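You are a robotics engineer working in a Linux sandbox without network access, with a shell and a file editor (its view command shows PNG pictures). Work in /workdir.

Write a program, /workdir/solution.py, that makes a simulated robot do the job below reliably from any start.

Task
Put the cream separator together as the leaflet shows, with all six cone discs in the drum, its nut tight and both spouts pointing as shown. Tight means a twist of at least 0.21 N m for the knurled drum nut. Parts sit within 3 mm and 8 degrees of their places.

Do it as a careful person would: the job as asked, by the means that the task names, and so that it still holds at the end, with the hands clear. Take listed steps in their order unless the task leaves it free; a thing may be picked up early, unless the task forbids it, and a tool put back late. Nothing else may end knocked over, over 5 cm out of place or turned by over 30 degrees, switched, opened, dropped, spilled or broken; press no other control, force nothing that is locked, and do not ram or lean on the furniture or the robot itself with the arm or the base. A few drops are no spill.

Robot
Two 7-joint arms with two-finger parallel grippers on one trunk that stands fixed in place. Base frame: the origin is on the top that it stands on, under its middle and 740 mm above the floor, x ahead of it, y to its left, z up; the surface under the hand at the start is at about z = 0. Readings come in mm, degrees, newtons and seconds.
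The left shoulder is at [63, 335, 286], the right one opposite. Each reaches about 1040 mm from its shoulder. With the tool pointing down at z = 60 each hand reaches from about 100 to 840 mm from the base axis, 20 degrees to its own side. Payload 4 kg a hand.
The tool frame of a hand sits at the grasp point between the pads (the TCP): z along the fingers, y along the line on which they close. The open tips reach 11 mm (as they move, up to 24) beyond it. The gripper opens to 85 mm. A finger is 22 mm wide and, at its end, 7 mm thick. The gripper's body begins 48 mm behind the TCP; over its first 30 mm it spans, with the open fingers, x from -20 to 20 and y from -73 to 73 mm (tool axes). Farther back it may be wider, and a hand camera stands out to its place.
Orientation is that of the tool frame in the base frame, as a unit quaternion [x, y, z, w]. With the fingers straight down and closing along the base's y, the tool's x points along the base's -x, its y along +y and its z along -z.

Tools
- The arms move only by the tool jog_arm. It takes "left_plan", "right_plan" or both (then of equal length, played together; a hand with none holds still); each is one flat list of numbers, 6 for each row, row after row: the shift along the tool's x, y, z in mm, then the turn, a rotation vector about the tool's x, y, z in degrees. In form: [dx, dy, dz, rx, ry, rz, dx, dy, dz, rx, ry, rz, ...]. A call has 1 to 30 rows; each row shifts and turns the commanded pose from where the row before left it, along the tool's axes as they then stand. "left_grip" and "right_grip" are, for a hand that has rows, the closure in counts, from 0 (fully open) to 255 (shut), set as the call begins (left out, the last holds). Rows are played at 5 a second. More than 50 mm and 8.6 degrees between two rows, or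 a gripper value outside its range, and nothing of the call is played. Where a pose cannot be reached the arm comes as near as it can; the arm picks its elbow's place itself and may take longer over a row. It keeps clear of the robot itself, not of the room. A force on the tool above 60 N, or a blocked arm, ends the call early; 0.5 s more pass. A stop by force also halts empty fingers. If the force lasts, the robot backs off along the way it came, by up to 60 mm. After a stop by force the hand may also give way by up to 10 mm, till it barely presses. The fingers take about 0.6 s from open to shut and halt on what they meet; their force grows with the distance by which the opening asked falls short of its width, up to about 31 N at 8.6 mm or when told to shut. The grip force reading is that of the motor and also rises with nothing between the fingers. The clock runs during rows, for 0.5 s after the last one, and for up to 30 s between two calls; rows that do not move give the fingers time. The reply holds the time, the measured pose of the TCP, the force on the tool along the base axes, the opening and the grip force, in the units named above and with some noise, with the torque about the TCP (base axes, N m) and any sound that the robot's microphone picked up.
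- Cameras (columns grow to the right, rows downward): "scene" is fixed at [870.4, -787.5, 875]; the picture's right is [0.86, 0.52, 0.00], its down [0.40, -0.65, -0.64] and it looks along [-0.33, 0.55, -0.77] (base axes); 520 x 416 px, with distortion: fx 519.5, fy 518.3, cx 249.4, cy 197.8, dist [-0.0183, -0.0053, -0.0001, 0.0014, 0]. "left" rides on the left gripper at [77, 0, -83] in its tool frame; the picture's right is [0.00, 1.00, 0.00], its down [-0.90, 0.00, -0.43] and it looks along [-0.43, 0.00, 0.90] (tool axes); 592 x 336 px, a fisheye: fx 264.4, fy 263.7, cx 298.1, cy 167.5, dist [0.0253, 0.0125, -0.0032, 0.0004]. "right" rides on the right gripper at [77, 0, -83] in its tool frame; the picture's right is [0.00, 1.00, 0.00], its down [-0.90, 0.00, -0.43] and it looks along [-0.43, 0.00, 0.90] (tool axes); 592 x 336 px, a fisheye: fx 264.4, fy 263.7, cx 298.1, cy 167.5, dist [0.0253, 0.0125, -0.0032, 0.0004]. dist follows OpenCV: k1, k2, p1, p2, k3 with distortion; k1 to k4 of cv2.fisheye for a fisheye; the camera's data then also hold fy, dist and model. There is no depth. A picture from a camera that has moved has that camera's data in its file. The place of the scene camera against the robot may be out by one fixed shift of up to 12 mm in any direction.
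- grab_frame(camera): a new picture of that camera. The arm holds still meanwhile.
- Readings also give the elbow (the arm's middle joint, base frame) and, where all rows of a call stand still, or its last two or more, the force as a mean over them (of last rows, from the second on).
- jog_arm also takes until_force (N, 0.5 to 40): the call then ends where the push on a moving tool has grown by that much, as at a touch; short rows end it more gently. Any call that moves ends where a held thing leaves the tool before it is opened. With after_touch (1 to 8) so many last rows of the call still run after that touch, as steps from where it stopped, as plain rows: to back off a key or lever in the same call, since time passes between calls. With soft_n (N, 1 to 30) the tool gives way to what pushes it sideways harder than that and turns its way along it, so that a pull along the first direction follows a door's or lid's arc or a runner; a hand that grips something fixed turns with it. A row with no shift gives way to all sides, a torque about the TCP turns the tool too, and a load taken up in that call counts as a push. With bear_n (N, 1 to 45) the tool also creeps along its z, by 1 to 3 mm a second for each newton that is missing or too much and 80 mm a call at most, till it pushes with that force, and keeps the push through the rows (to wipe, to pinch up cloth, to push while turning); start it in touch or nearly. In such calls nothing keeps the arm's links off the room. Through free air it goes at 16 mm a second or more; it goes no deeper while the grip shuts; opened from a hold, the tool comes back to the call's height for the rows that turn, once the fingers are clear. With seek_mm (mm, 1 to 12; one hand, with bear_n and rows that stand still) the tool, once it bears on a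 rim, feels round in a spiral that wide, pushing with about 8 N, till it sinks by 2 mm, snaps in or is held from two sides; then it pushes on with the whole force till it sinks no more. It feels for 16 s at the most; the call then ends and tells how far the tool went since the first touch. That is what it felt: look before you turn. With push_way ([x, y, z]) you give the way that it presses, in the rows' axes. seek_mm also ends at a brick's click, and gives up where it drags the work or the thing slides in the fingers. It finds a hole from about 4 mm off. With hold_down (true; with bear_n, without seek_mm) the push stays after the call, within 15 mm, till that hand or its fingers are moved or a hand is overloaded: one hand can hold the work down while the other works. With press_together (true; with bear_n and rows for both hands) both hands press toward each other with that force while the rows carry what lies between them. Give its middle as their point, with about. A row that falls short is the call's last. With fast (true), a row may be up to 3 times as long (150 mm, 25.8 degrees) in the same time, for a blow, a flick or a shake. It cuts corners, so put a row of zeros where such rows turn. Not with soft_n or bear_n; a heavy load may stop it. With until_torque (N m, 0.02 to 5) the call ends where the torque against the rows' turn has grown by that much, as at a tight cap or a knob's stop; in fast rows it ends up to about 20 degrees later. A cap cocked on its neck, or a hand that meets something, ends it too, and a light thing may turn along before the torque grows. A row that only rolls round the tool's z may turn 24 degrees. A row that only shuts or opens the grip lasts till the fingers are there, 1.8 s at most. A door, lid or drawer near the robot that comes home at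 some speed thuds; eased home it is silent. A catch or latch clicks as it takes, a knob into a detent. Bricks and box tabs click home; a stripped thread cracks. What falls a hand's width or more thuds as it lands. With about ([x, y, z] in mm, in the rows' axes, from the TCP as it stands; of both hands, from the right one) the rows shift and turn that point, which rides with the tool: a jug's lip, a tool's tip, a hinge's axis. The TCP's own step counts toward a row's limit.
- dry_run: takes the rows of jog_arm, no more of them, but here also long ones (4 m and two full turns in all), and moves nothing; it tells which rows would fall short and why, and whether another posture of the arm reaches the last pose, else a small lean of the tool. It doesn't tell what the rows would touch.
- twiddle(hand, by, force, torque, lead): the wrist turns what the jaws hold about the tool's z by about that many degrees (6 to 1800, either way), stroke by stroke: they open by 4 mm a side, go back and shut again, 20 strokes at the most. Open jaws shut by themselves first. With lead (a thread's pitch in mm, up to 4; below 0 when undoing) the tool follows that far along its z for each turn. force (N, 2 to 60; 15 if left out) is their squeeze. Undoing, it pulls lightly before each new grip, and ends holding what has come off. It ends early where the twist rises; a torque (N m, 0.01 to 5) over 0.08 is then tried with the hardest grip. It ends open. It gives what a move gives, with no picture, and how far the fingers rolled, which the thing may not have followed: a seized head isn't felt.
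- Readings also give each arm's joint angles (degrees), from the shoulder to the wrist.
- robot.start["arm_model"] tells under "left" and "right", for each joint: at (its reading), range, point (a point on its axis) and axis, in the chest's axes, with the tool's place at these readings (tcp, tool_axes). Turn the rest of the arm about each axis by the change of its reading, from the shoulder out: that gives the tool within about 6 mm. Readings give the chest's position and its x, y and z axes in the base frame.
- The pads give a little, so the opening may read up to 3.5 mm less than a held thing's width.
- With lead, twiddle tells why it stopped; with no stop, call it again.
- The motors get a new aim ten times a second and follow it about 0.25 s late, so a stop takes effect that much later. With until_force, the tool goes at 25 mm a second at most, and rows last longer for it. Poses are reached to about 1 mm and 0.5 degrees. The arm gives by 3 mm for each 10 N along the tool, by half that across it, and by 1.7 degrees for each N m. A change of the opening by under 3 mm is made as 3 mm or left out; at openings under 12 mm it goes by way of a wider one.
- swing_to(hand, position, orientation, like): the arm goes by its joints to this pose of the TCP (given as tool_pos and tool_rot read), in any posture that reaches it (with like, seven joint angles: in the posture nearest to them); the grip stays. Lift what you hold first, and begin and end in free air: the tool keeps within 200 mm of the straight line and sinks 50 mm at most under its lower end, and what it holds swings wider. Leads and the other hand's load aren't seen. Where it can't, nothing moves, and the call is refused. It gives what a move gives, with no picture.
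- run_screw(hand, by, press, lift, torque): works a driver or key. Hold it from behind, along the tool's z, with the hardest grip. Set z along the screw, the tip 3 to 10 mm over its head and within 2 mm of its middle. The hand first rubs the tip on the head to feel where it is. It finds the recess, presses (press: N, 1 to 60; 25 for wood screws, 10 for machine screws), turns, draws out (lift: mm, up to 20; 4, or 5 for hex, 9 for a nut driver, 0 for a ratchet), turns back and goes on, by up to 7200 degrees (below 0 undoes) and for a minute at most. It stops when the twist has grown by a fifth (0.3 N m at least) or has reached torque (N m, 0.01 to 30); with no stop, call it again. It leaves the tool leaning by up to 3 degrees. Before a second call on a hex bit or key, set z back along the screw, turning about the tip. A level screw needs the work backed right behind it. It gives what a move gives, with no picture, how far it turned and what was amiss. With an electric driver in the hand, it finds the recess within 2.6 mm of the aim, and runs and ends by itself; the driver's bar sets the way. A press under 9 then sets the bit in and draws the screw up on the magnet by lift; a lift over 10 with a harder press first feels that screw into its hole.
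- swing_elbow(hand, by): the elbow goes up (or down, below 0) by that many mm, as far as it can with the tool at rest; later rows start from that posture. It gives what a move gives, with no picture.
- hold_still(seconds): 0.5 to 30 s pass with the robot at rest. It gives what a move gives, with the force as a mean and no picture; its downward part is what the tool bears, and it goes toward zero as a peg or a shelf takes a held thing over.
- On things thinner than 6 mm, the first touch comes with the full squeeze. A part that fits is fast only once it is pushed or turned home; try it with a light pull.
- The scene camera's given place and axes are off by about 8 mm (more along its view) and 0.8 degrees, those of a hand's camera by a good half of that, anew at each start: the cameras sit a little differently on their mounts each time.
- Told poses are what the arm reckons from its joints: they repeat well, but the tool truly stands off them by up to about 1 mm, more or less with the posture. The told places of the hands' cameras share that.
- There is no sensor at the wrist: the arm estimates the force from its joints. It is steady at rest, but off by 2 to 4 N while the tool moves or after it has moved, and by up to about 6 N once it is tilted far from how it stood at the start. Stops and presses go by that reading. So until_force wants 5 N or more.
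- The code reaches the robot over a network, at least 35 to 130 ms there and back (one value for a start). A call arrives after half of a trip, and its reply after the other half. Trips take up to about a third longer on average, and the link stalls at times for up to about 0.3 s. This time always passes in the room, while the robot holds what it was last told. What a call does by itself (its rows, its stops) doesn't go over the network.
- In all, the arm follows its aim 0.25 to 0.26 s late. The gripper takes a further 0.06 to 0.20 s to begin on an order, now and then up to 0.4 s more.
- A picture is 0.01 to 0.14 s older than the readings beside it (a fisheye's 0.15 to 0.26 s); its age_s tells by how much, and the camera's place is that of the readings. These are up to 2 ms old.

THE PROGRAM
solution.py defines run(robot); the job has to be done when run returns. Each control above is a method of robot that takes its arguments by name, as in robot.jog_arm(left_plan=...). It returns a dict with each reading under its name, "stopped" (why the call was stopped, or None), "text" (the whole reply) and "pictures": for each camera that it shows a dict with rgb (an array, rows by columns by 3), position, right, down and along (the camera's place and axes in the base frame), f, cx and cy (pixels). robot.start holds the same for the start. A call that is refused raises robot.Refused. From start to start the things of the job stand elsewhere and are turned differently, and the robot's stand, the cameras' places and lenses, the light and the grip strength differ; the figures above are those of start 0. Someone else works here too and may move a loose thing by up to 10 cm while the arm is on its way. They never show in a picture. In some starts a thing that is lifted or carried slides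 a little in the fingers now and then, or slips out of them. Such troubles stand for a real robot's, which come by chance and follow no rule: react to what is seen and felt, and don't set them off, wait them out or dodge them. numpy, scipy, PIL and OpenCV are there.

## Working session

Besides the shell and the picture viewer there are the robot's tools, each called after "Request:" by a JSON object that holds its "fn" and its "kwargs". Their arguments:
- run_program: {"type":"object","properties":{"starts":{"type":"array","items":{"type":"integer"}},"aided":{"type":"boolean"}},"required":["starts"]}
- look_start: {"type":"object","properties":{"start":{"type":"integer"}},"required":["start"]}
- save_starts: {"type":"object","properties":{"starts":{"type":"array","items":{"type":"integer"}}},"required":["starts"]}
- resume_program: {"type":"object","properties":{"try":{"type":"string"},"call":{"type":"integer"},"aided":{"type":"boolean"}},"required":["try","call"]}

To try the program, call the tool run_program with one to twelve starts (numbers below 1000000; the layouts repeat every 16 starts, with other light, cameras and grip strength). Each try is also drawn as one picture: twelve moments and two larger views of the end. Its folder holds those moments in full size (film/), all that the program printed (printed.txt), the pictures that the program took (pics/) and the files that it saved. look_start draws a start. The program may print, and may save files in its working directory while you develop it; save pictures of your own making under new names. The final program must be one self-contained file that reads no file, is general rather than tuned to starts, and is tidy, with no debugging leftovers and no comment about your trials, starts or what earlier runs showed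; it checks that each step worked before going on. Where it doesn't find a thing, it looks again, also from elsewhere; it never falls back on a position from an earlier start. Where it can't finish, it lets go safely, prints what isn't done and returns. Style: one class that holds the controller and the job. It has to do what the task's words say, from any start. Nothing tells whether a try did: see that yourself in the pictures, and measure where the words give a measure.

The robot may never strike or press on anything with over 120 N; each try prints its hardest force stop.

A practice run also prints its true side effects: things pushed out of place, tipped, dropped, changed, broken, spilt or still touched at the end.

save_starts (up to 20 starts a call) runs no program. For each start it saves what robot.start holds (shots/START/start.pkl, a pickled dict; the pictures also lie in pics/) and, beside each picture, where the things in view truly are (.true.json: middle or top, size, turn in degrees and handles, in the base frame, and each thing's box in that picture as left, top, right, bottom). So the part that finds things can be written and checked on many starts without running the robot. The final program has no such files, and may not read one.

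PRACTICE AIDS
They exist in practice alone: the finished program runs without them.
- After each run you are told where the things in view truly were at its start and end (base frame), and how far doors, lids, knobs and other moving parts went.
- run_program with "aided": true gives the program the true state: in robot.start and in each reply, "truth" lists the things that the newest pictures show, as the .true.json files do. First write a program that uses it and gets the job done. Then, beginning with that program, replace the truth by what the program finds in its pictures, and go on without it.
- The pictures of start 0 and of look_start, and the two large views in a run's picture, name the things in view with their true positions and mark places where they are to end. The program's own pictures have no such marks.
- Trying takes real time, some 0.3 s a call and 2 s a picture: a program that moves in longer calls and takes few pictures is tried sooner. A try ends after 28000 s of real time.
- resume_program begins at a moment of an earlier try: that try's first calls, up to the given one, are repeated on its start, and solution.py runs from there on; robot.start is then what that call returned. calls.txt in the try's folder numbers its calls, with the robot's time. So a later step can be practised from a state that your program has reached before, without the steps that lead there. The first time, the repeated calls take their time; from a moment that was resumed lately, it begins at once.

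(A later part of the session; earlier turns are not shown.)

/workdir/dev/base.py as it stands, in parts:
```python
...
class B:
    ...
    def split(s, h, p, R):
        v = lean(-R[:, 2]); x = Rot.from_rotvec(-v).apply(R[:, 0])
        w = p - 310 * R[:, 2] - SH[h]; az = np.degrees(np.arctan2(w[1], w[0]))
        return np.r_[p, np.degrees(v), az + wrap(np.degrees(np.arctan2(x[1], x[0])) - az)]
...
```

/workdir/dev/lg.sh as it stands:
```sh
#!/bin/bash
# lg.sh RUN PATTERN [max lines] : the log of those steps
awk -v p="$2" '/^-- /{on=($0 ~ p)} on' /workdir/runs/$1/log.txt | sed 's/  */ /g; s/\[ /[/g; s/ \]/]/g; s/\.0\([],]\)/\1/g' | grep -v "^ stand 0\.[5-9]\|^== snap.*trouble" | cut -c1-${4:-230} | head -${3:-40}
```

```bash
cd /workdir/dev; ./lg.sh 035_start43 nut 50 330; echo; ./lg.sh 035_start35 nut 40 330; echo; ./lg.sh 035_start42 tap 40 260
```

```text
-- 10 drum nut
 plan right merit 53.5 wide 46 grip 28.2 [645.7 -567.6 25.9] z[-0. 0.] yaw -20.0
 fit drum nut 0.77 [646.6 -567.7 -0.] z[0. -0.] yaw 0.0
 moved 0.9 loc p0186_r_drum_nut []
 push short -0.2 off [-0.2 0.1 -0.2] F [0.2, 0.4, 1.2] n 188
 picked r pos [646.9, -567.7, 57.7] open 27.9 28.0 q [-14, 57, 17, 60, -16, 63, 11] elb -8 n 191
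 held 0.57 d [-0.3 0. 0.2] [-0. -0.4 -0.] open 27.9 p0193_r_drum_nut [] [516.9 -85.7 209.4]
 ![196] stopped in row 5 (right hand): touch
 push short 10.3 off [0.7 0.2 10.3] F [-0.2, -0.8, 2.4] n 196
 check 0.80 [-0.3 -0.2 8.4] z[-0. 0.3] yaw -0.0 misfit 8.4 p0200_r_drum_nut []
 ![231] fingers rolled: 540.0 | strokes: 4
 ![232] fingers rolled: 540.0 | strokes: 4
 ![233] fingers rolled: 540.0 | strokes: 4
 ![234] fingers rolled: 540.0 | strokes: 4
 ![235] fingers rolled: 540.0 | strokes: 4
Trying again: the drum nut does not come tight.
 trouble r pos [519.2, -85.9, 199.9] open 46.7 0.1 q [45, 34, 29, 82, -18, 66, -125] elb -9 n 235
 []
-- 10 drum nut
 check 0.81 [0.3 0.9 4.9] z[0.3 0.6] yaw -0.0 misfit 5.0 p0238_r_drum_nut []
 ![253] stopped in row 10 (right hand): the torque grew by the amount asked; the commanded pose is now the measured one
 ![256] fingers rolled: 2.0 | strokes: 2 | stopped: the twist at the wrist rose to the torque asked for
 check 0.76 [-0.1 0. -0.2] z[0.3 -0.2] yaw -0.0 misfit 0.2 p0258_r_drum_nut []
== snap 258 t=741.0 cpu=56 drum nut

-- 10 drum nut
 plan right merit 52.8 wide 46 grip 28.2 [456. -372. 35.8] z[0. -0.] yaw -35.0
 fit drum nut 0.84 [456.1 -372.5 9.9] z[-0. -0.] yaw -135.0
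 moved 0.5 loc p0203_r_drum_nut []
 push short 0.7 off [-0.3 -0.4 0.7] F [-0.7, 1.1, -0.7] n 205
 picked r pos [455.6, -372.3, 67.9] open 26.8 29.6 q [9, 33, 21, 114, -20, 35, -9] elb -7 n 208
 held 0.58 d [-0.2 0. 0.] [-0. -0.4 -0.] open 26.8 p0210_r_drum_nut [] [510.6 -191.1 211.]
 ![213] stopped in row 5 (right hand): touch
 push short 9.7 off [0.7 -0.2 9.7] F [-1.4, 1, -0.2] n 213
 check 0.83 [-0.2 0. 8.] z[-0.1 0.5] yaw -0.0 misfit 8.0 p0217_r_drum_nut []
 ![248] fingers rolled: 540.0 | strokes: 4
 ![249] fingers rolled: 540.0 | strokes: 4
 ![250] fingers rolled: 540.0 | strokes: 4
 ![251] fingers rolled: 540.0 | strokes: 4
 ![252] fingers rolled: 540.0 | strokes: 6
Trying again: the drum nut does not come tight.
 trouble r pos [506.9, -192.4, 205.5] open 40.0 0.1 q [43, 28, 39, 94, -19, 62, -121] elb -13 n 252
 []
-- 10 drum nut
 check 0.76 [-0.4 -1. 0.9] z[-0.6 5.3] yaw 0.1 misfit 3.3 p0255_r_drum_nut []
 ![262] fingers rolled: 211.0 | strokes: 3 | stopped: the twist at the wrist rose to the torque asked for
 check 0.80 [-0.1 0.1 -0.2] z[-0.5 0.2] yaw 0.0 misfit 0.3 p0264_r_drum_nut []
== snap 264 t=747.8 cpu=57 drum nut

-- 16 tap
 plan right merit 47.3 wide 40 grip 21.6 [421.8 -226. 112.5] z[7.7 2.] yaw 14.2
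 fit tap 0.72 [422.7 -226.5 9.8] z[0. -0.] yaw -0.8
 moved 0.7 loc p0328_r_tap []
 push short -0.0 off [0.4 -0.7 -0.] F [0.3, -0.7, 0.6] n 330
 picked r pos [421.6, -227, 144.7] open 21.1 37.7 q [8, 17, -8, 121, 5, 33, -7] elb -1 n 333
 held 0.49 d [-7.2 -0.2 -5.7] [0.1 -7.4 0.] open 21.1 p0335_r_tap [] [511.4 -89.1 283.9]
 held 0.46 d [-4.7 -0.3 -0.5] [0.2 -2.9 0.] open 21.1 p0338_r_tap [] [513.9 -87.6 269.8]
 held 0.46 d [0.6 -0.3 0.3] [0.2 0.4 0.1] open 21.1 p0340_r_tap [] [517.9 -84.9 271.6]
 push short 3.0 off [0.6 -0.2 3.] F [-0.5, -0.8, 6.7] n 341
Trying again: the tap does not show in its place.
 trouble r pos [517.2, -85.9, 355.1] open 85.2 0.0 q [15, 31, -25, 58, 13, 93, 41] elb -7 n 348
 []
-- 16 tap
 fit tap 0.27 [713.1 292.1 9.8] z[0. -0.] yaw 90.0
 fit tap 0.21 [440.2 97.9 9.8] z[0. 0.] yaw 180.0
 fit tap 0.39 [705.7 -313.1 2.8] z[-1.1 -31.6] yaw -90.7
 fit tap 0.25 [743.8 -284.3 10.] z[0. 0.] yaw 0.0
 fit tap 0.06 [432.3 -369.5 3.8] z[32.4 0.1] yaw 0.1
 fit tap 0.22 [739.8 263.8 -0.] z[0. 0.] yaw -0.0
 fit tap 0.19 [438.5 -216.6 2.5] z[22.1 22.5] yaw 45.2
 fit tap 0.19 [745.3 -85.5 -0.] z[-0. -0.] yaw -90.0
 fit tap 0.16 [708.3 -329. 1.8] z[-0.7 -30.9] yaw -90.4
 fit tap 0.25 [371.7 -665.3 -0.] z[-0. -0.] yaw 0.0
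 fit tap 0.16 [674.3 -635.1 0.] z[-0. 0.] yaw -90.0
 fit tap 0.25 [463.1 406.6 -0.] z[0. 0.] yaw 0.0
 fit tap 0.22 [397.1 80.7 5.1] z[23.1 24.6] yaw 45.7
 fit tap 0.11 [456. -420. 9.8] z[0. 0.] yaw 135.0
 fit tap 0.21 [599.1 -121.9 -0.] z[-0. 0.] yaw -0.0
 fit tap 0.26 [410.5 -605.7 10.] z[-0. 0.] yaw -0.1
 fit tap 0.27 [260.3 -611.9 1.3] z[21.1 20.9] yaw 44.9
 fit tap 0.24 [419.5 -624. 0.] z[0. -0.] yaw 45.0
 fit tap 0.31 [385.2 344.2 2.9] z[23.2 21.8] yaw 44.4
 fit tap 0.38 [248. -619.4 10.] z[-0. 0.] yaw 0.0
 fit tap 0.19 [668.9 -649. 2.4] z[-22. 22.3] yaw 134.9
 fit tap 0.14 [340.7 -665.1 3.4] z[0.3 32.4] yaw 89.8
 fit tap 0.19 [489.4 -697.4 10.] z[-0. 0.] yaw -0.0
 fit tap 0.25 [599.6 -440.9 2.6] z[31.5 0.] yaw 0.0
 fit tap 0.30 [364.3 173.8 2.5] z[22.1 -22.4] yaw -45.1
 fit tap 0.10 [225. -593.3 1.8] z[22.4 -21.1] yaw -44.4
```

```bash
cd /workdir/dev; cat pt.py pv.py; ls ../runs/035_start43 | head -30; grep -n "twiddle" ../runs/035_start43/calls.txt | head; cat ../runs/035_start43/printed.txt | head -30
```

```text
"""zoom on the load after the program's own fit"""
from pv import *
ims=[]; run=sys.argv[1]
for a in sys.argv[2:]:
    if ':' in a: run,a=a.split(':')
    v,b=pload(find(run,a)); b.hand=v.hand; b.robot=SimpleNamespace(last={}); b.pname=''
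    B=[]
    if b.load:
        try: Assembler.sight_load(b,v)
        except RuntimeError as e: print(e)
        B=[(SHAPES[b.load.kind],v.tool@b.load.held)]
    ims.append(draw(v,B,crop=(248,110,348,290),s=3.1,cols=[(0,255,255)]))
    ims.append(draw(v,[],crop=(248,110,348,290),s=3.1))
while len(ims)%6: ims.append(0*ims[0])
cv2.imwrite('/workdir/v/a.png',np.vstack([np.hstack(ims[i:i+6]) for i in range(0,len(ims),6)])[...,::-1])
"""pv.py run n1 n2 ...: saved pictures with the program's belief at that time (before the fit)"""
import sys, glob, pickle, os
exec(''.join(open('/workdir/dev/'+f).read() for f in ('p1_geom.py','p2_shapes.py','p3_vision.py','p3b_search.py','p4_arm.py','p5_job.py','x_debug.py')))
from prof import pack
def pload(f, mounts=None):
    d=pickle.load(open(f,'rb')); b=Dev.__new__(Dev); vars(b).update(d['world']); h=d['hand']; b.state=d['read']; b.fitted=LEAFLET[:b.count]
    tool=told_pose(d['pic'])@inverse(MOUNT); tool[:3,3]=d['read'][h+'_tool_pos']
    v=make_view(d['pic'],tool@(mounts or b.mount)[h],tool,d['read'][h+'_opening']); v.rgb=d['pic']['rgb']; v.name=os.path.basename(f)[:-4]; v.hand=h; v.truth=d['truth']
    return v,b
def draw(v,bodies,crop=(148,20,448,320),s=2.1,cols=None):
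    im=cv2.resize(v.rgb[crop[1]:crop[3],crop[0]:crop[2]],None,fx=s,fy=s,interpolation=cv2.INTER_CUBIC)
    for i,(sh,p) in enumerate(bodies):
        px=traced(v,sh,p,[b for j,b in enumerate(bodies) if j!=i and b[0][0].size<150])[1]
        for u in ((px-crop[:2]+0.5)*s-0.5): cv2.circle(im,tuple(np.round(u*8).astype(int)),7,(cols[i] if cols else (0,255,0)),-1,cv2.LINE_AA,3)
    cv2.putText(im,v.name,(2,14),0,0.5,(0,0,255),2); return im
def belief(v,b):
    B=b.bodies(); c=[(0,255,0)]*len(B)
    if b.load: B.append((SHAPES[b.load.kind],v.tool@b.load.held)); c.append((0,255,255))
    return B,c
def find(run,n): return glob.glob(f'/workdir/runs/{run}/p{int(n):04d}_*.pkl')[0]
def survey_of(run):
    """the first tour's views with calibrated mounts, and the world after the survey"""
    snaps=sorted(glob.glob(f'/workdir/runs/{run}/snap*.pkl'),key=lambda f:int(f.split('snap')[-1][:-4]))
    b=Assembler(SimpleNamespace(start={})); vars(b).update(pickle.load(open(snaps[0],'rb'))); b.fitted=[]
    return [pload(f,b.mount)[0] for f in sorted(glob.glob(f'/workdir/runs/{run}/p*.pkl'))[:7]],b
if __name__=='__main__':
    run=sys.argv[1]; ims=[]; full='full' in sys.argv; raw='raw' in sys.argv
    for a in sys.argv[2:]:
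        if a in('full','raw'): continue
        if ':' in a: run,a=a.split(':')
        v,b=pload(find(run,a)); B,c=belief(v,b)
        ims.append(draw(v,[] if raw else B,cols=c,**(dict(crop=(0,0,592,336),s=1.06) if full else {})))
    pack(ims,'/workdir/v/a.png')
calls.txt
film
film.png
log.txt
p0004_l_survey.pkl
p0006_l_survey.pkl
p0008_l_survey.pkl
p0010_r_survey.pkl
p0012_r_survey.pkl
p0014_r_survey.pkl
p0016_r_survey.pkl
p0018_r_survey.pkl
p0020_r_survey.pkl
p0022_r_survey.pkl
p0025_l_survey.pkl
p0027_l_survey.pkl
p0029_l_survey.pkl
p0031_l_crank.pkl
p0039_l_crank.pkl
p0044_l_crank.pkl
p0047_r_drum_bottom.pkl
p0055_r_drum_bottom.pkl
p0070_r_drum_bottom.pkl
p0072_r_sealing_ring.pkl
p0079_r_sealing_ring.pkl
p0082_r_sealing_ring.pkl
p0087_r_sealing_ring.pkl
p0089_r_cone_disc.pkl
p0097_r_cone_disc.pkl
p0103_r_cone_disc.pkl
231:231 479.3 s twiddle
232:232 525.3 s twiddle
233:233 571.3 s twiddle
234:234 617.0 s twiddle
235:235 663.5 s twiddle
256:256 740.0 s twiddle
17 fitted; finished ; t 880.8 ['drum nut does not come tight.']
```

```bash
cd /workdir/dev; for r in ../runs/035_start*; do echo $r $(ls $r | grep "_tap" | tr '\n' ' '); done; for r in 35 36 37 39 41 43 45 46 47; do ./lg.sh 035_start$r tap 30 150 | grep "held\|push\|check"; echo; done
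```

```text
../runs/035_start34
../runs/035_start35 p0358_r_tap.pkl p0364_r_tap.pkl p0370_r_tap.pkl
../runs/035_start36 p0359_r_tap.pkl p0365_r_tap.pkl p0370_r_tap.pkl
../runs/035_start37 p0343_r_tap.pkl p0349_r_tap.pkl p0354_r_tap.pkl p0360_r_tap.pkl p0363_r_tap.pkl p0368_r_tap.pkl
../runs/035_start38
../runs/035_start39 p0381_r_tap.pkl p0388_r_tap.pkl p0390_r_tap.pkl p0396_r_tap.pkl p0402_r_tap.pkl p0405_r_tap.pkl p0410_r_tap.pkl p0413_r_tap.pkl p0417_r_tap.pkl p0422_r_tap.pkl p0427_r_tap.pkl p0432_r_tap.pkl p0437_r_tap.pkl p0442_r_tap.pkl p0446_r_tap.pkl p0450_r_tap.pkl p0454_r_tap.pkl p0457_r_tap.pkl p0461_r_tap.pkl p0465_r_tap.pkl p0470_r_tap.pkl p0475_r_tap.pkl
../runs/035_start41 p0363_r_tap.pkl p0371_r_tap.pkl p0376_r_tap.pkl
../runs/035_start42 p0328_r_tap.pkl p0335_r_tap.pkl p0338_r_tap.pkl p0340_r_tap.pkl p0344_r_tap.pkl p0346_r_tap.pkl p0348_r_tap.pkl p0350_r_tap.pkl p0353_l_tap.pkl p0356_r_tap.pkl p0358_r_tap.pkl p0361_l_tap.pkl p0363_l_tap.pkl p0365_l_tap.pkl p0367_r_tap.pkl p0369_r_tap.pkl p0371_r_tap.pkl p0373_r_tap.pkl p0375_r_tap.pkl p0377_r_tap.pkl p0379_r_tap.pkl p0381_l_tap.pkl p0383_l_tap.pkl p0386_r_tap.pkl p0388_r_tap.pkl p0391_l_tap.pkl p0393_l_tap.pkl p0395_l_tap.pkl p0397_l_tap.pkl
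../runs/035_start43 p0339_r_tap.pkl p0345_r_tap.pkl p0350_r_tap.pkl
../runs/035_start45 p0345_r_tap.pkl p0351_r_tap.pkl p0356_r_tap.pkl
../runs/035_start46 p0371_r_tap.pkl p0379_r_tap.pkl p0385_r_tap.pkl
../runs/035_start47 p0385_r_tap.pkl p0393_r_tap.pkl p0399_r_tap.pkl
 push short 0.4 off [-0.1 -0.4 0.4] F [-1, 1.5, 1.5] n 360
 held 0.54 d [-0.8 -0. 0.1] [0. -0.5 -0.] open 21.1 p0364_r_tap [] [509.8 -190. 277.6]
 push short 4.8 off [-0.5 -0. 4.8] F [0.3, 1.2, 1.8] n 367
 check 0.64 [-0.1 -0.1 -0.1] z[-0.6 0.] yaw -0.0 misfit 0.6 p0370_r_tap []

 push short 0.1 off [-0. -0.1 0.1] F [0, -1.3, 0.9] n 361
 held 0.47 d [1.5 0.3 0.3] [-0.1 0.8 -0.] open 21.1 p0365_r_tap [] [521.8 -87.1 278.9]
 push short 1.4 off [0.3 -0.2 1.4] F [-0.7, -0.6, 3.3] n 367
 check 0.58 [-0.2 -0. -0.1] z[-0.6 0.8] yaw -0.0 misfit 1.0 p0370_r_tap []

 push short 0.0 off [-0.1 0.4 0.] F [-0.9, -1, 0.9] n 345
 held 0.49 d [-0.9 0.1 -0.1] [-0.3 -0.5 -0.] open 21.3 p0349_r_tap [] [508.4 -91. 277.2]
 push short 1.6 off [0.3 0.2 1.6] F [-1.3, -0.4, 5.3] n 351
 check 0.59 [1.7 -1.2 0.8] z[-1.3 8.2] yaw 0.1 misfit 5.5 p0354_r_tap []
 push short 0.5 off [0. 0.3 0.5] F [-0.2, -1.1, -0.7] n 356
 held 0.51 d [-0.2 -1.3 0.1] [0.7 -0.2 0.] open 21.6 p0360_r_tap [] [510.2 -89.6 278.5]
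 held 0.54 d [0.4 -0.3 0.] [0.2 0.2 0.] open 21.6 p0363_r_tap [] [508. -88.5 270.4]
 push short 1.7 off [0.4 -0.4 1.7] F [0.9, -0.9, 3.7] n 365
 check 0.59 [-0.2 0.4 0.1] z[0.3 0.1] yaw -0.0 misfit 0.4 p0368_r_tap []

 push short -0.8 off [0.3 0.2 -0.8] F [1.3, -1.4, -0.2] n 383
 held 0.47 d [2.9 -0.3 0.5] [-0. 2. 0.] open 21.1 p0388_r_tap [] [529.6 -82.9 276.6]
 held 0.46 d [1.9 0.3 0.2] [-0.2 1.2 -0.] open 21.1 p0390_r_tap [] [527.9 -85.1 270.4]
 push short 1.4 off [0.1 -0.3 1.4] F [1.3, -1.8, 2.4] n 393
 check 0.72 [0.7 2.9 4.3] z[0. -8.6] yaw 0.0 misfit 5.6 p0396_r_tap []
 push short -0.5 off [0. -0.6 -0.5] F [1.8, -2.1, -0.4] n 398
 held 0.43 d [1.9 0.8 0.6] [-0.7 1.6 -0.1] open 21.1 p0402_r_tap [] [527.7 -86.3 278.1]
 held 0.46 d [1.4 0.5 0.4] [-0.4 1. -0.1] open 21.1 p0405_r_tap [] [526.8 -86.1 270.5]
 push short 5.3 off [0.5 0.5 5.3] F [-0.2, -1.7, 0.3] n 408
 held 0.45 d [-10.9 1.1 -1.6] [-0.7 -7.4 -0.2] open 21.1 p0410_r_tap [] [516.3 -92.7 269.4]
 held 0.49 d [-0. 0.1 0.1] [-0.1 -0.1 -0.] open 21.1 p0413_r_tap [] [526.1 -86.3 269.9]
 push short 21.7 off [0.5 0.6 21.7] F [-0.2, 0.6, 1.4] n 415
 held 0.50 d [0.3 0.2 0.2] [-0.1 0.2 -0.] open 21.1 p0417_r_tap [] [525.5 -87.4 270.2]
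 push short 21.4 off [0.2 0.1 21.4] F [0.3, -2, -0.7] n 420
 held 0.48 d [-1.8 0. -0.5] [-0. -1.2 -0.] open 21.1 p0422_r_tap [] [523.9 -87.9 269.9]
 push short 21.3 off [-0.1 -0.7 21.3] F [0, -2.3, 0.8] n 425
 held 0.50 d [-0.5 0.1 -0.1] [-0. -0.3 -0.] open 21.1 p0427_r_tap [] [524.1 -87.2 269.4]

 push short -0.9 off [-0.4 0. -0.9] F [0.9, 0.2, -0.7] n 365
 held 0.55 d [-1. -0.1 0.1] [-0.1 -0.6 0.] open 22.0 p0371_r_tap [] [515.5 -185. 278.9]
 push short 1.5 off [0.3 0.5 1.5] F [1.2, -0.1, 3.4] n 373
 check 0.60 [-0.2 -0.1 -0.2] z[-0.1 0.2] yaw -0.0 misfit 0.3 p0376_r_tap []

 push short -0.1 off [0.6 0.1 -0.1] F [-2, 0.2, 1] n 341
 held 0.54 d [0.5 0. 0.2] [0. -0. 0.] open 21.3 p0345_r_tap [] [519.1 -85. 278.3]
 push short 1.2 off [0.6 -0.3 1.2] F [-1.5, 0.3, 2.7] n 347
 check 0.60 [0.2 0.1 -0.2] z[-0.5 0.2] yaw 0.0 misfit 0.4 p0350_r_tap []

 push short 0.1 off [0.1 -0. 0.1] F [-0.4, -1.7, 0.9] n 347
 held 0.53 d [-0.4 -0.4 0.] [0. -0.2 0.] open 21.1 p0351_r_tap [] [519. -185.9 278.3]
 push short 1.1 off [0.2 0.1 1.1] F [0.5, -1.6, 3.8] n 353
 check 0.59 [0.1 0.1 0.] z[-0.3 0.4] yaw 0.0 misfit 0.4 p0356_r_tap []

 push short 0.1 off [0.6 -1. 0.1] F [0.4, -0.6, 0.9] n 373
 held 0.54 d [-0.5 -0.1 0.2] [-0.2 -0.4 0.] open 21.1 p0379_r_tap [] [518.8 -138.3 277.9]
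 push short 1.7 off [0.4 -0.2 1.7] F [-0.2, -1.1, 5.4] n 382
 check 0.62 [-0.3 0.2 0.4] z[-1.1 1.4] yaw 0.0 misfit 1.8 p0385_r_tap []

 push short -0.0 off [-0.7 0.3 -0.] F [-0.2, 0.5, 0.5] n 387
 held 0.47 d [-0.7 -0. -0.1] [-0.3 -0.5 -0.] open 21.2 p0393_r_tap [] [531.8 -88.4 279.]
 push short 1.3 off [0.3 0.6 1.3] F [0.8, 1.4, 1.9] n 396
 check 0.59 [0.1 0.1 -0.2] z[-0.4 0.2] yaw 0.0 misfit 0.4 p0399_r_tap []
```

```bash
cd /workdir/dev; python3 pt.py 035_start35 364 035_start36:365 035_start39:388 035_start42:335 035_start41:371 035_start47:393
```

```text
(no output)
```

View /workdir/v/a.png

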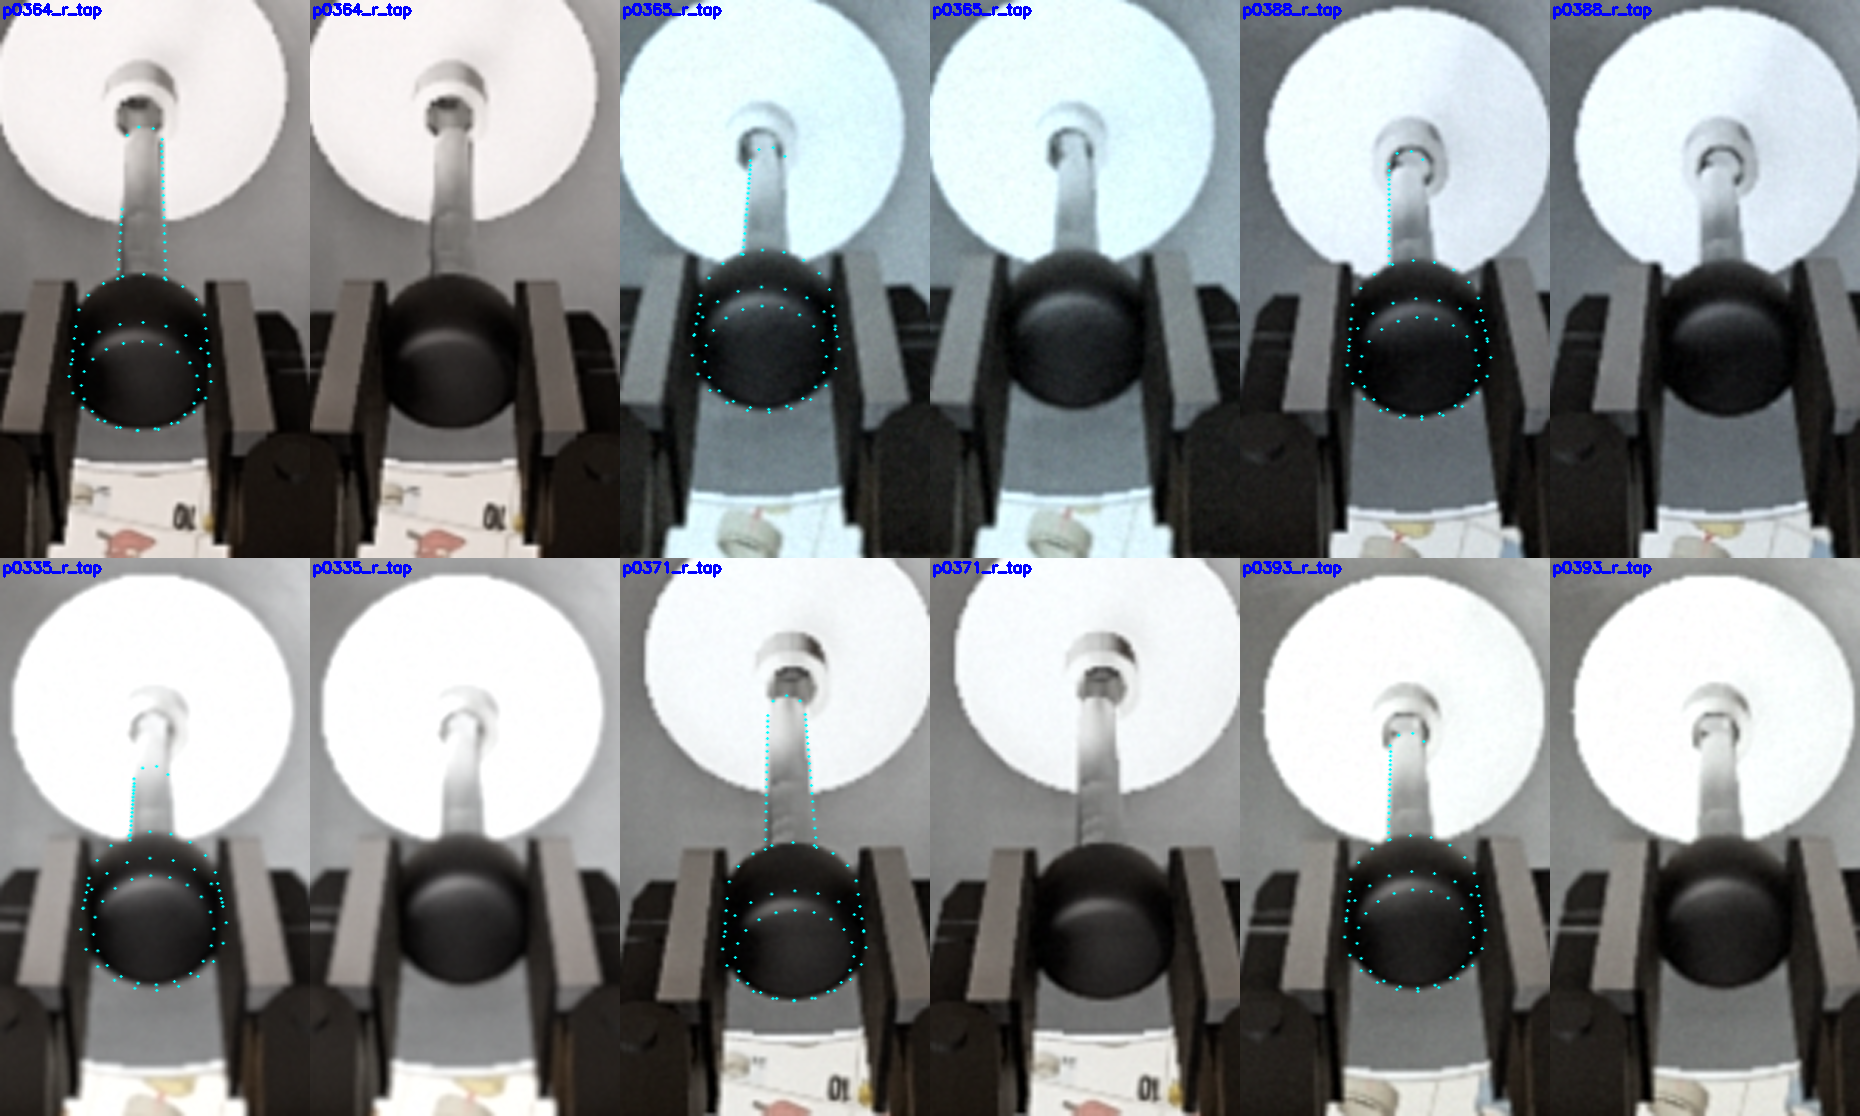

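```bash
cd /workdir/runs; python3 - <<'E'
import glob,re
for f in sorted(glob.glob('03[35]_start*/log.txt')):
    for l in open(f):
        m=re.match(r'\s+held (\S+) d \[(.*?)\] \[(.*?)\] open (\S+) (\S+)',l)
        if m and 'tap' not in m[5]:
            d=[float(x) for x in m[2].split()]; r=[float(x) for x in m[3].split()]
            if max(map(abs,d))>2.0 or max(map(abs,r))>2.5: print(f[:12],m[1],d,r,m[4],m[5])
E
cat ../dev/t16.py
```

```text
033_start16/ 0.49 [-2.1, -1.4, -4.2] [0.6, -0.2, -0.2] 5.2 p0345_l_milk_tank
033_start24/ 0.48 [-4.1, -1.6, -3.0] [0.7, -0.9, 0.1] 4.7 p0372_r_milk_tank
033_start28/ 0.55 [-3.8, 1.1, -1.2] [-1.1, -0.1, 0.1] 2.8 p0338_l_milk_tank
035_start35/ 0.55 [1.6, 2.0, -2.1] [-1.1, 0.2, -0.3] 5.2 p0351_r_milk_tank
035_start36/ 0.61 [0.3, -2.2, -1.5] [1.6, -0.5, 0.2] 2.6 p0347_l_milk_tank
035_start37/ 0.60 [4.2, -1.6, -3.2] [1.3, -0.2, -0.1] 3.9 p0331_l_milk_tank
035_start39/ 0.46 [5.2, -1.2, -4.3] [0.4, 0.8, 0.0] 4.5 p0366_l_milk_tank
035_start41/ 0.53 [-3.3, 0.7, -4.2] [-0.7, 0.2, 0.1] 2.8 p0353_l_milk_tank
035_start43/ 0.46 [-2.5, -0.8, -5.1] [0.3, -0.0, -0.1] 4.4 p0328_l_milk_tank
035_start45/ 0.47 [-3.4, -1.0, -5.9] [0.5, 0.1, -0.1] 2.9 p0336_r_milk_tank
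035_start46/ 0.48 [3.8, 0.0, 0.2] [0.0, 3.0, -0.0] 15.8 p0080_r_drum_bottom
035_start46/ 0.52 [-2.6, 1.1, -1.5] [-0.4, 0.9, 0.2] 2.6 p0360_l_milk_tank
035_start47/ 0.56 [-0.8, 0.1, -4.0] [-0.1, -0.6, -0.0] 43.6 p0106_r_cone_disc
035_start47/ 0.44 [-2.6, 0.3, 1.6] [0.6, -3.0, -0.0] 47.2 p0167_r_cone_disc
035_start47/ 0.61 [0.1, -3.0, -2.8] [2.2, 0.0, 0.0] 2.8 p0375_l_milk_tank
"""pipe yaw on stored pictures against the truth"""
from pv import *
import collections
R=collections.defaultdict(list)
for f in sorted(glob.glob(f'/workdir/runs/{sys.argv[1]}/p*spout.pkl')):
    v,b=pload(f); kind='skim milk spout' if 'skim' in f else 'cream spout'
    T=[t for t in v.truth or [] if t['name']==kind]
    th=b.known(kind)
    if b.load: pose=v.tool@b.load.held; w='held'
    elif th: pose=th.pose; w='table'
    elif b.released: pose=b.stand@[s for s in LEAFLET if s.kind==kind][0].seat; w='seat'
    else: continue
    if np.linalg.norm((pose-v.tool)[:3,3])>200 or not T: continue
    oth=b.bodies(th,BOARDS)
    pose,s0=refine([v],SHAPES[kind][:1],pose,(2,2,1,1,1,.1),oth,(4,3,2),pose)
    p,sc=aimed([v],kind,pose,oth); pm=paint_match([v],SHAPES[kind][1:],p,[(SHAPES[kind][:1],p),*oth]); cupm=paint_match([v],SHAPES[kind][:1],p,oth)
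    off=(230 if 'skim' in kind else 310); err=wrap(bearing(p[:3,0])-off-T[0]['yaw'])
    R[f.split('/')[3][-2:],kind[:4]].append(f"{w[0]}{wrap(bearing(pose[:3,0])-bearing(v.tool[:3,0])):.0f} c{s0:.2f} e{LAST[0]:.2f} p{pm:.2f}/{cupm:.2f}"+(f' ERR{err:.0f}' if abs(err)>1.6 else ''))
for k,a in R.items(): print(*k,' | '.join(a[:4]))
```

```bash
cd /workdir/dev; mkdir -p old/c7; cp p*.py x_debug.py old/c7/; timeout 560 python3 t16.py '035_start*'
```

```text
34 skim t-105 c0.63 e0.89 p0.72/0.51 | h-105 c0.57 e0.69 p0.74/0.74 | s-105 c0.61 e0.89 p1.00/1.00
34 crea t45 c0.57 e0.52 p0.34/0.46 | t45 c0.59 e0.56 p0.36/0.45 | t45 c0.59 e0.52 p0.34/0.46 | t45 c0.57 e0.49 p0.34/0.48
35 skim t-60 c0.61 e0.90 p0.73/0.69 | t-105 c0.59 e0.83 p0.86/0.79 | h-105 c0.58 e0.68 p0.72/0.76 | s-105 c0.61 e0.93 p1.00/1.00
35 crea t60 c0.60 e0.78 p0.53/0.58 | h60 c0.60 e0.58 p0.45/0.68 | s60 c0.64 e0.84 p0.40/0.61
36 skim t-75 c0.66 e0.92 p0.84/0.56 | h-75 c0.52 e0.93 p1.00/0.86 | s-75 c0.62 e0.82 p1.00/0.96
36 crea t105 c0.63 e0.67 p0.65/0.58 | h105 c0.62 e0.64 p0.56/0.66 | h106 c0.62 e0.66 p0.53/0.62 | s106 c0.66 e0.55 p0.63/0.66
37 skim t-75 c0.07 e0.29 p0.94/0.53 ERR-100 | t-75 c0.53 e0.88 p0.79/0.61 | h-75 c0.53 e0.96 p1.00/0.90 | s-74 c0.58 e0.86 p0.99/0.97
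37 crea t105 c0.56 e0.58 p0.89/0.79 | h105 c0.56 e0.65 p0.82/0.60 | s106 c0.60 e0.60 p0.85/0.75
38 skim t-60 c0.63 e0.94 p0.72/0.68 | t75 c0.29 e0.68 p0.96/0.90 | t75 c0.58 e0.84 p0.97/0.84 | h75 c0.59 e0.92 p0.93/0.69
38 crea t60 c0.56 e0.51 p0.36/0.51 | t60 c0.56 e0.50 p0.35/0.55 | t60 c0.56 e0.52 p0.34/0.52 | t60 c0.57 e0.51 p0.35/0.57
39 skim t-75 c0.63 e0.95 p0.83/0.60 | h-75 c0.55 e0.90 p1.00/0.90 | h-75 c0.55 e0.90 p1.00/0.89 | s-75 c0.65 e0.91 p1.00/0.94
39 crea t105 c0.62 e0.68 p0.86/0.70 | h105 c0.58 e0.71 p0.74/0.61 | s105 c0.65 e0.67 p0.74/0.77
41 skim t-75 c0.56 e0.88 p0.74/0.50 | t-75 c0.56 e0.90 p0.76/0.44 | t90 c0.64 e0.89 p1.00/0.98 | h90 c0.66 e0.86 p0.92/0.72
41 crea t60 c0.61 e0.63 p0.36/0.62 | t45 c0.57 e0.69 p0.80/0.48 | h45 c0.54 e0.53 p0.75/0.69 | h44 c0.55 e0.50 p0.66/0.67
42 skim t-75 c0.63 e0.94 p0.73/0.60 | h-75 c0.55 e0.96 p1.00/0.84 | s-75 c0.62 e0.87 p0.98/0.94
42 crea t105 c0.57 e0.53 p0.42/0.62 | h105 c0.59 e0.61 p0.50/0.57 | s104 c0.63 e0.52 p0.51/0.75
43 skim t75 c0.66 e0.92 p1.00/0.77 | h75 c0.62 e0.90 p0.99/0.83 | s75 c0.70 e0.92 p0.92/0.86
43 crea t45 c0.58 e0.64 p0.78/0.46 | h45 c0.54 e0.52 p0.81/0.62 | s44 c0.62 e0.60 p0.69/0.66
45 skim t-60 c0.55 e0.91 p0.72/0.68 | t-105 c0.62 e0.84 p0.97/0.93 | h-105 c0.60 e0.70 p0.74/0.94 | s-105 c0.63 e0.92 p1.00/0.94
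45 crea t60 c0.61 e0.75 p0.54/0.63 | h60 c0.56 e0.53 p0.48/0.69 | h59 c0.58 e0.57 p0.49/0.68 | s59 c0.61 e0.55 p0.40/0.70
46 skim t-75 c0.60 e0.95 p0.73/0.60 | t90 c0.64 e0.88 p1.00/0.99 | h90 c0.61 e0.80 p0.91/0.71 | s90 c0.67 e0.92 p0.88/0.80
46 crea t45 c0.58 e0.63 p0.48/0.54 | h45 c0.60 e0.69 p0.31/0.68 | s44 c0.65 e0.64 p0.40/0.59
47 skim t-75 c0.59 e0.91 p0.72/0.57 | t-75 c0.57 e0.92 p0.72/0.55 | h-75 c0.50 e0.95 p1.00/0.78 | s-75 c0.59 e0.91 p0.84/0.95
47 crea t105 c0.56 e0.58 p0.42/0.78 | h105 c0.54 e0.55 p0.41/0.53 | s105 c0.59 e0.41 p0.56/0.72
```

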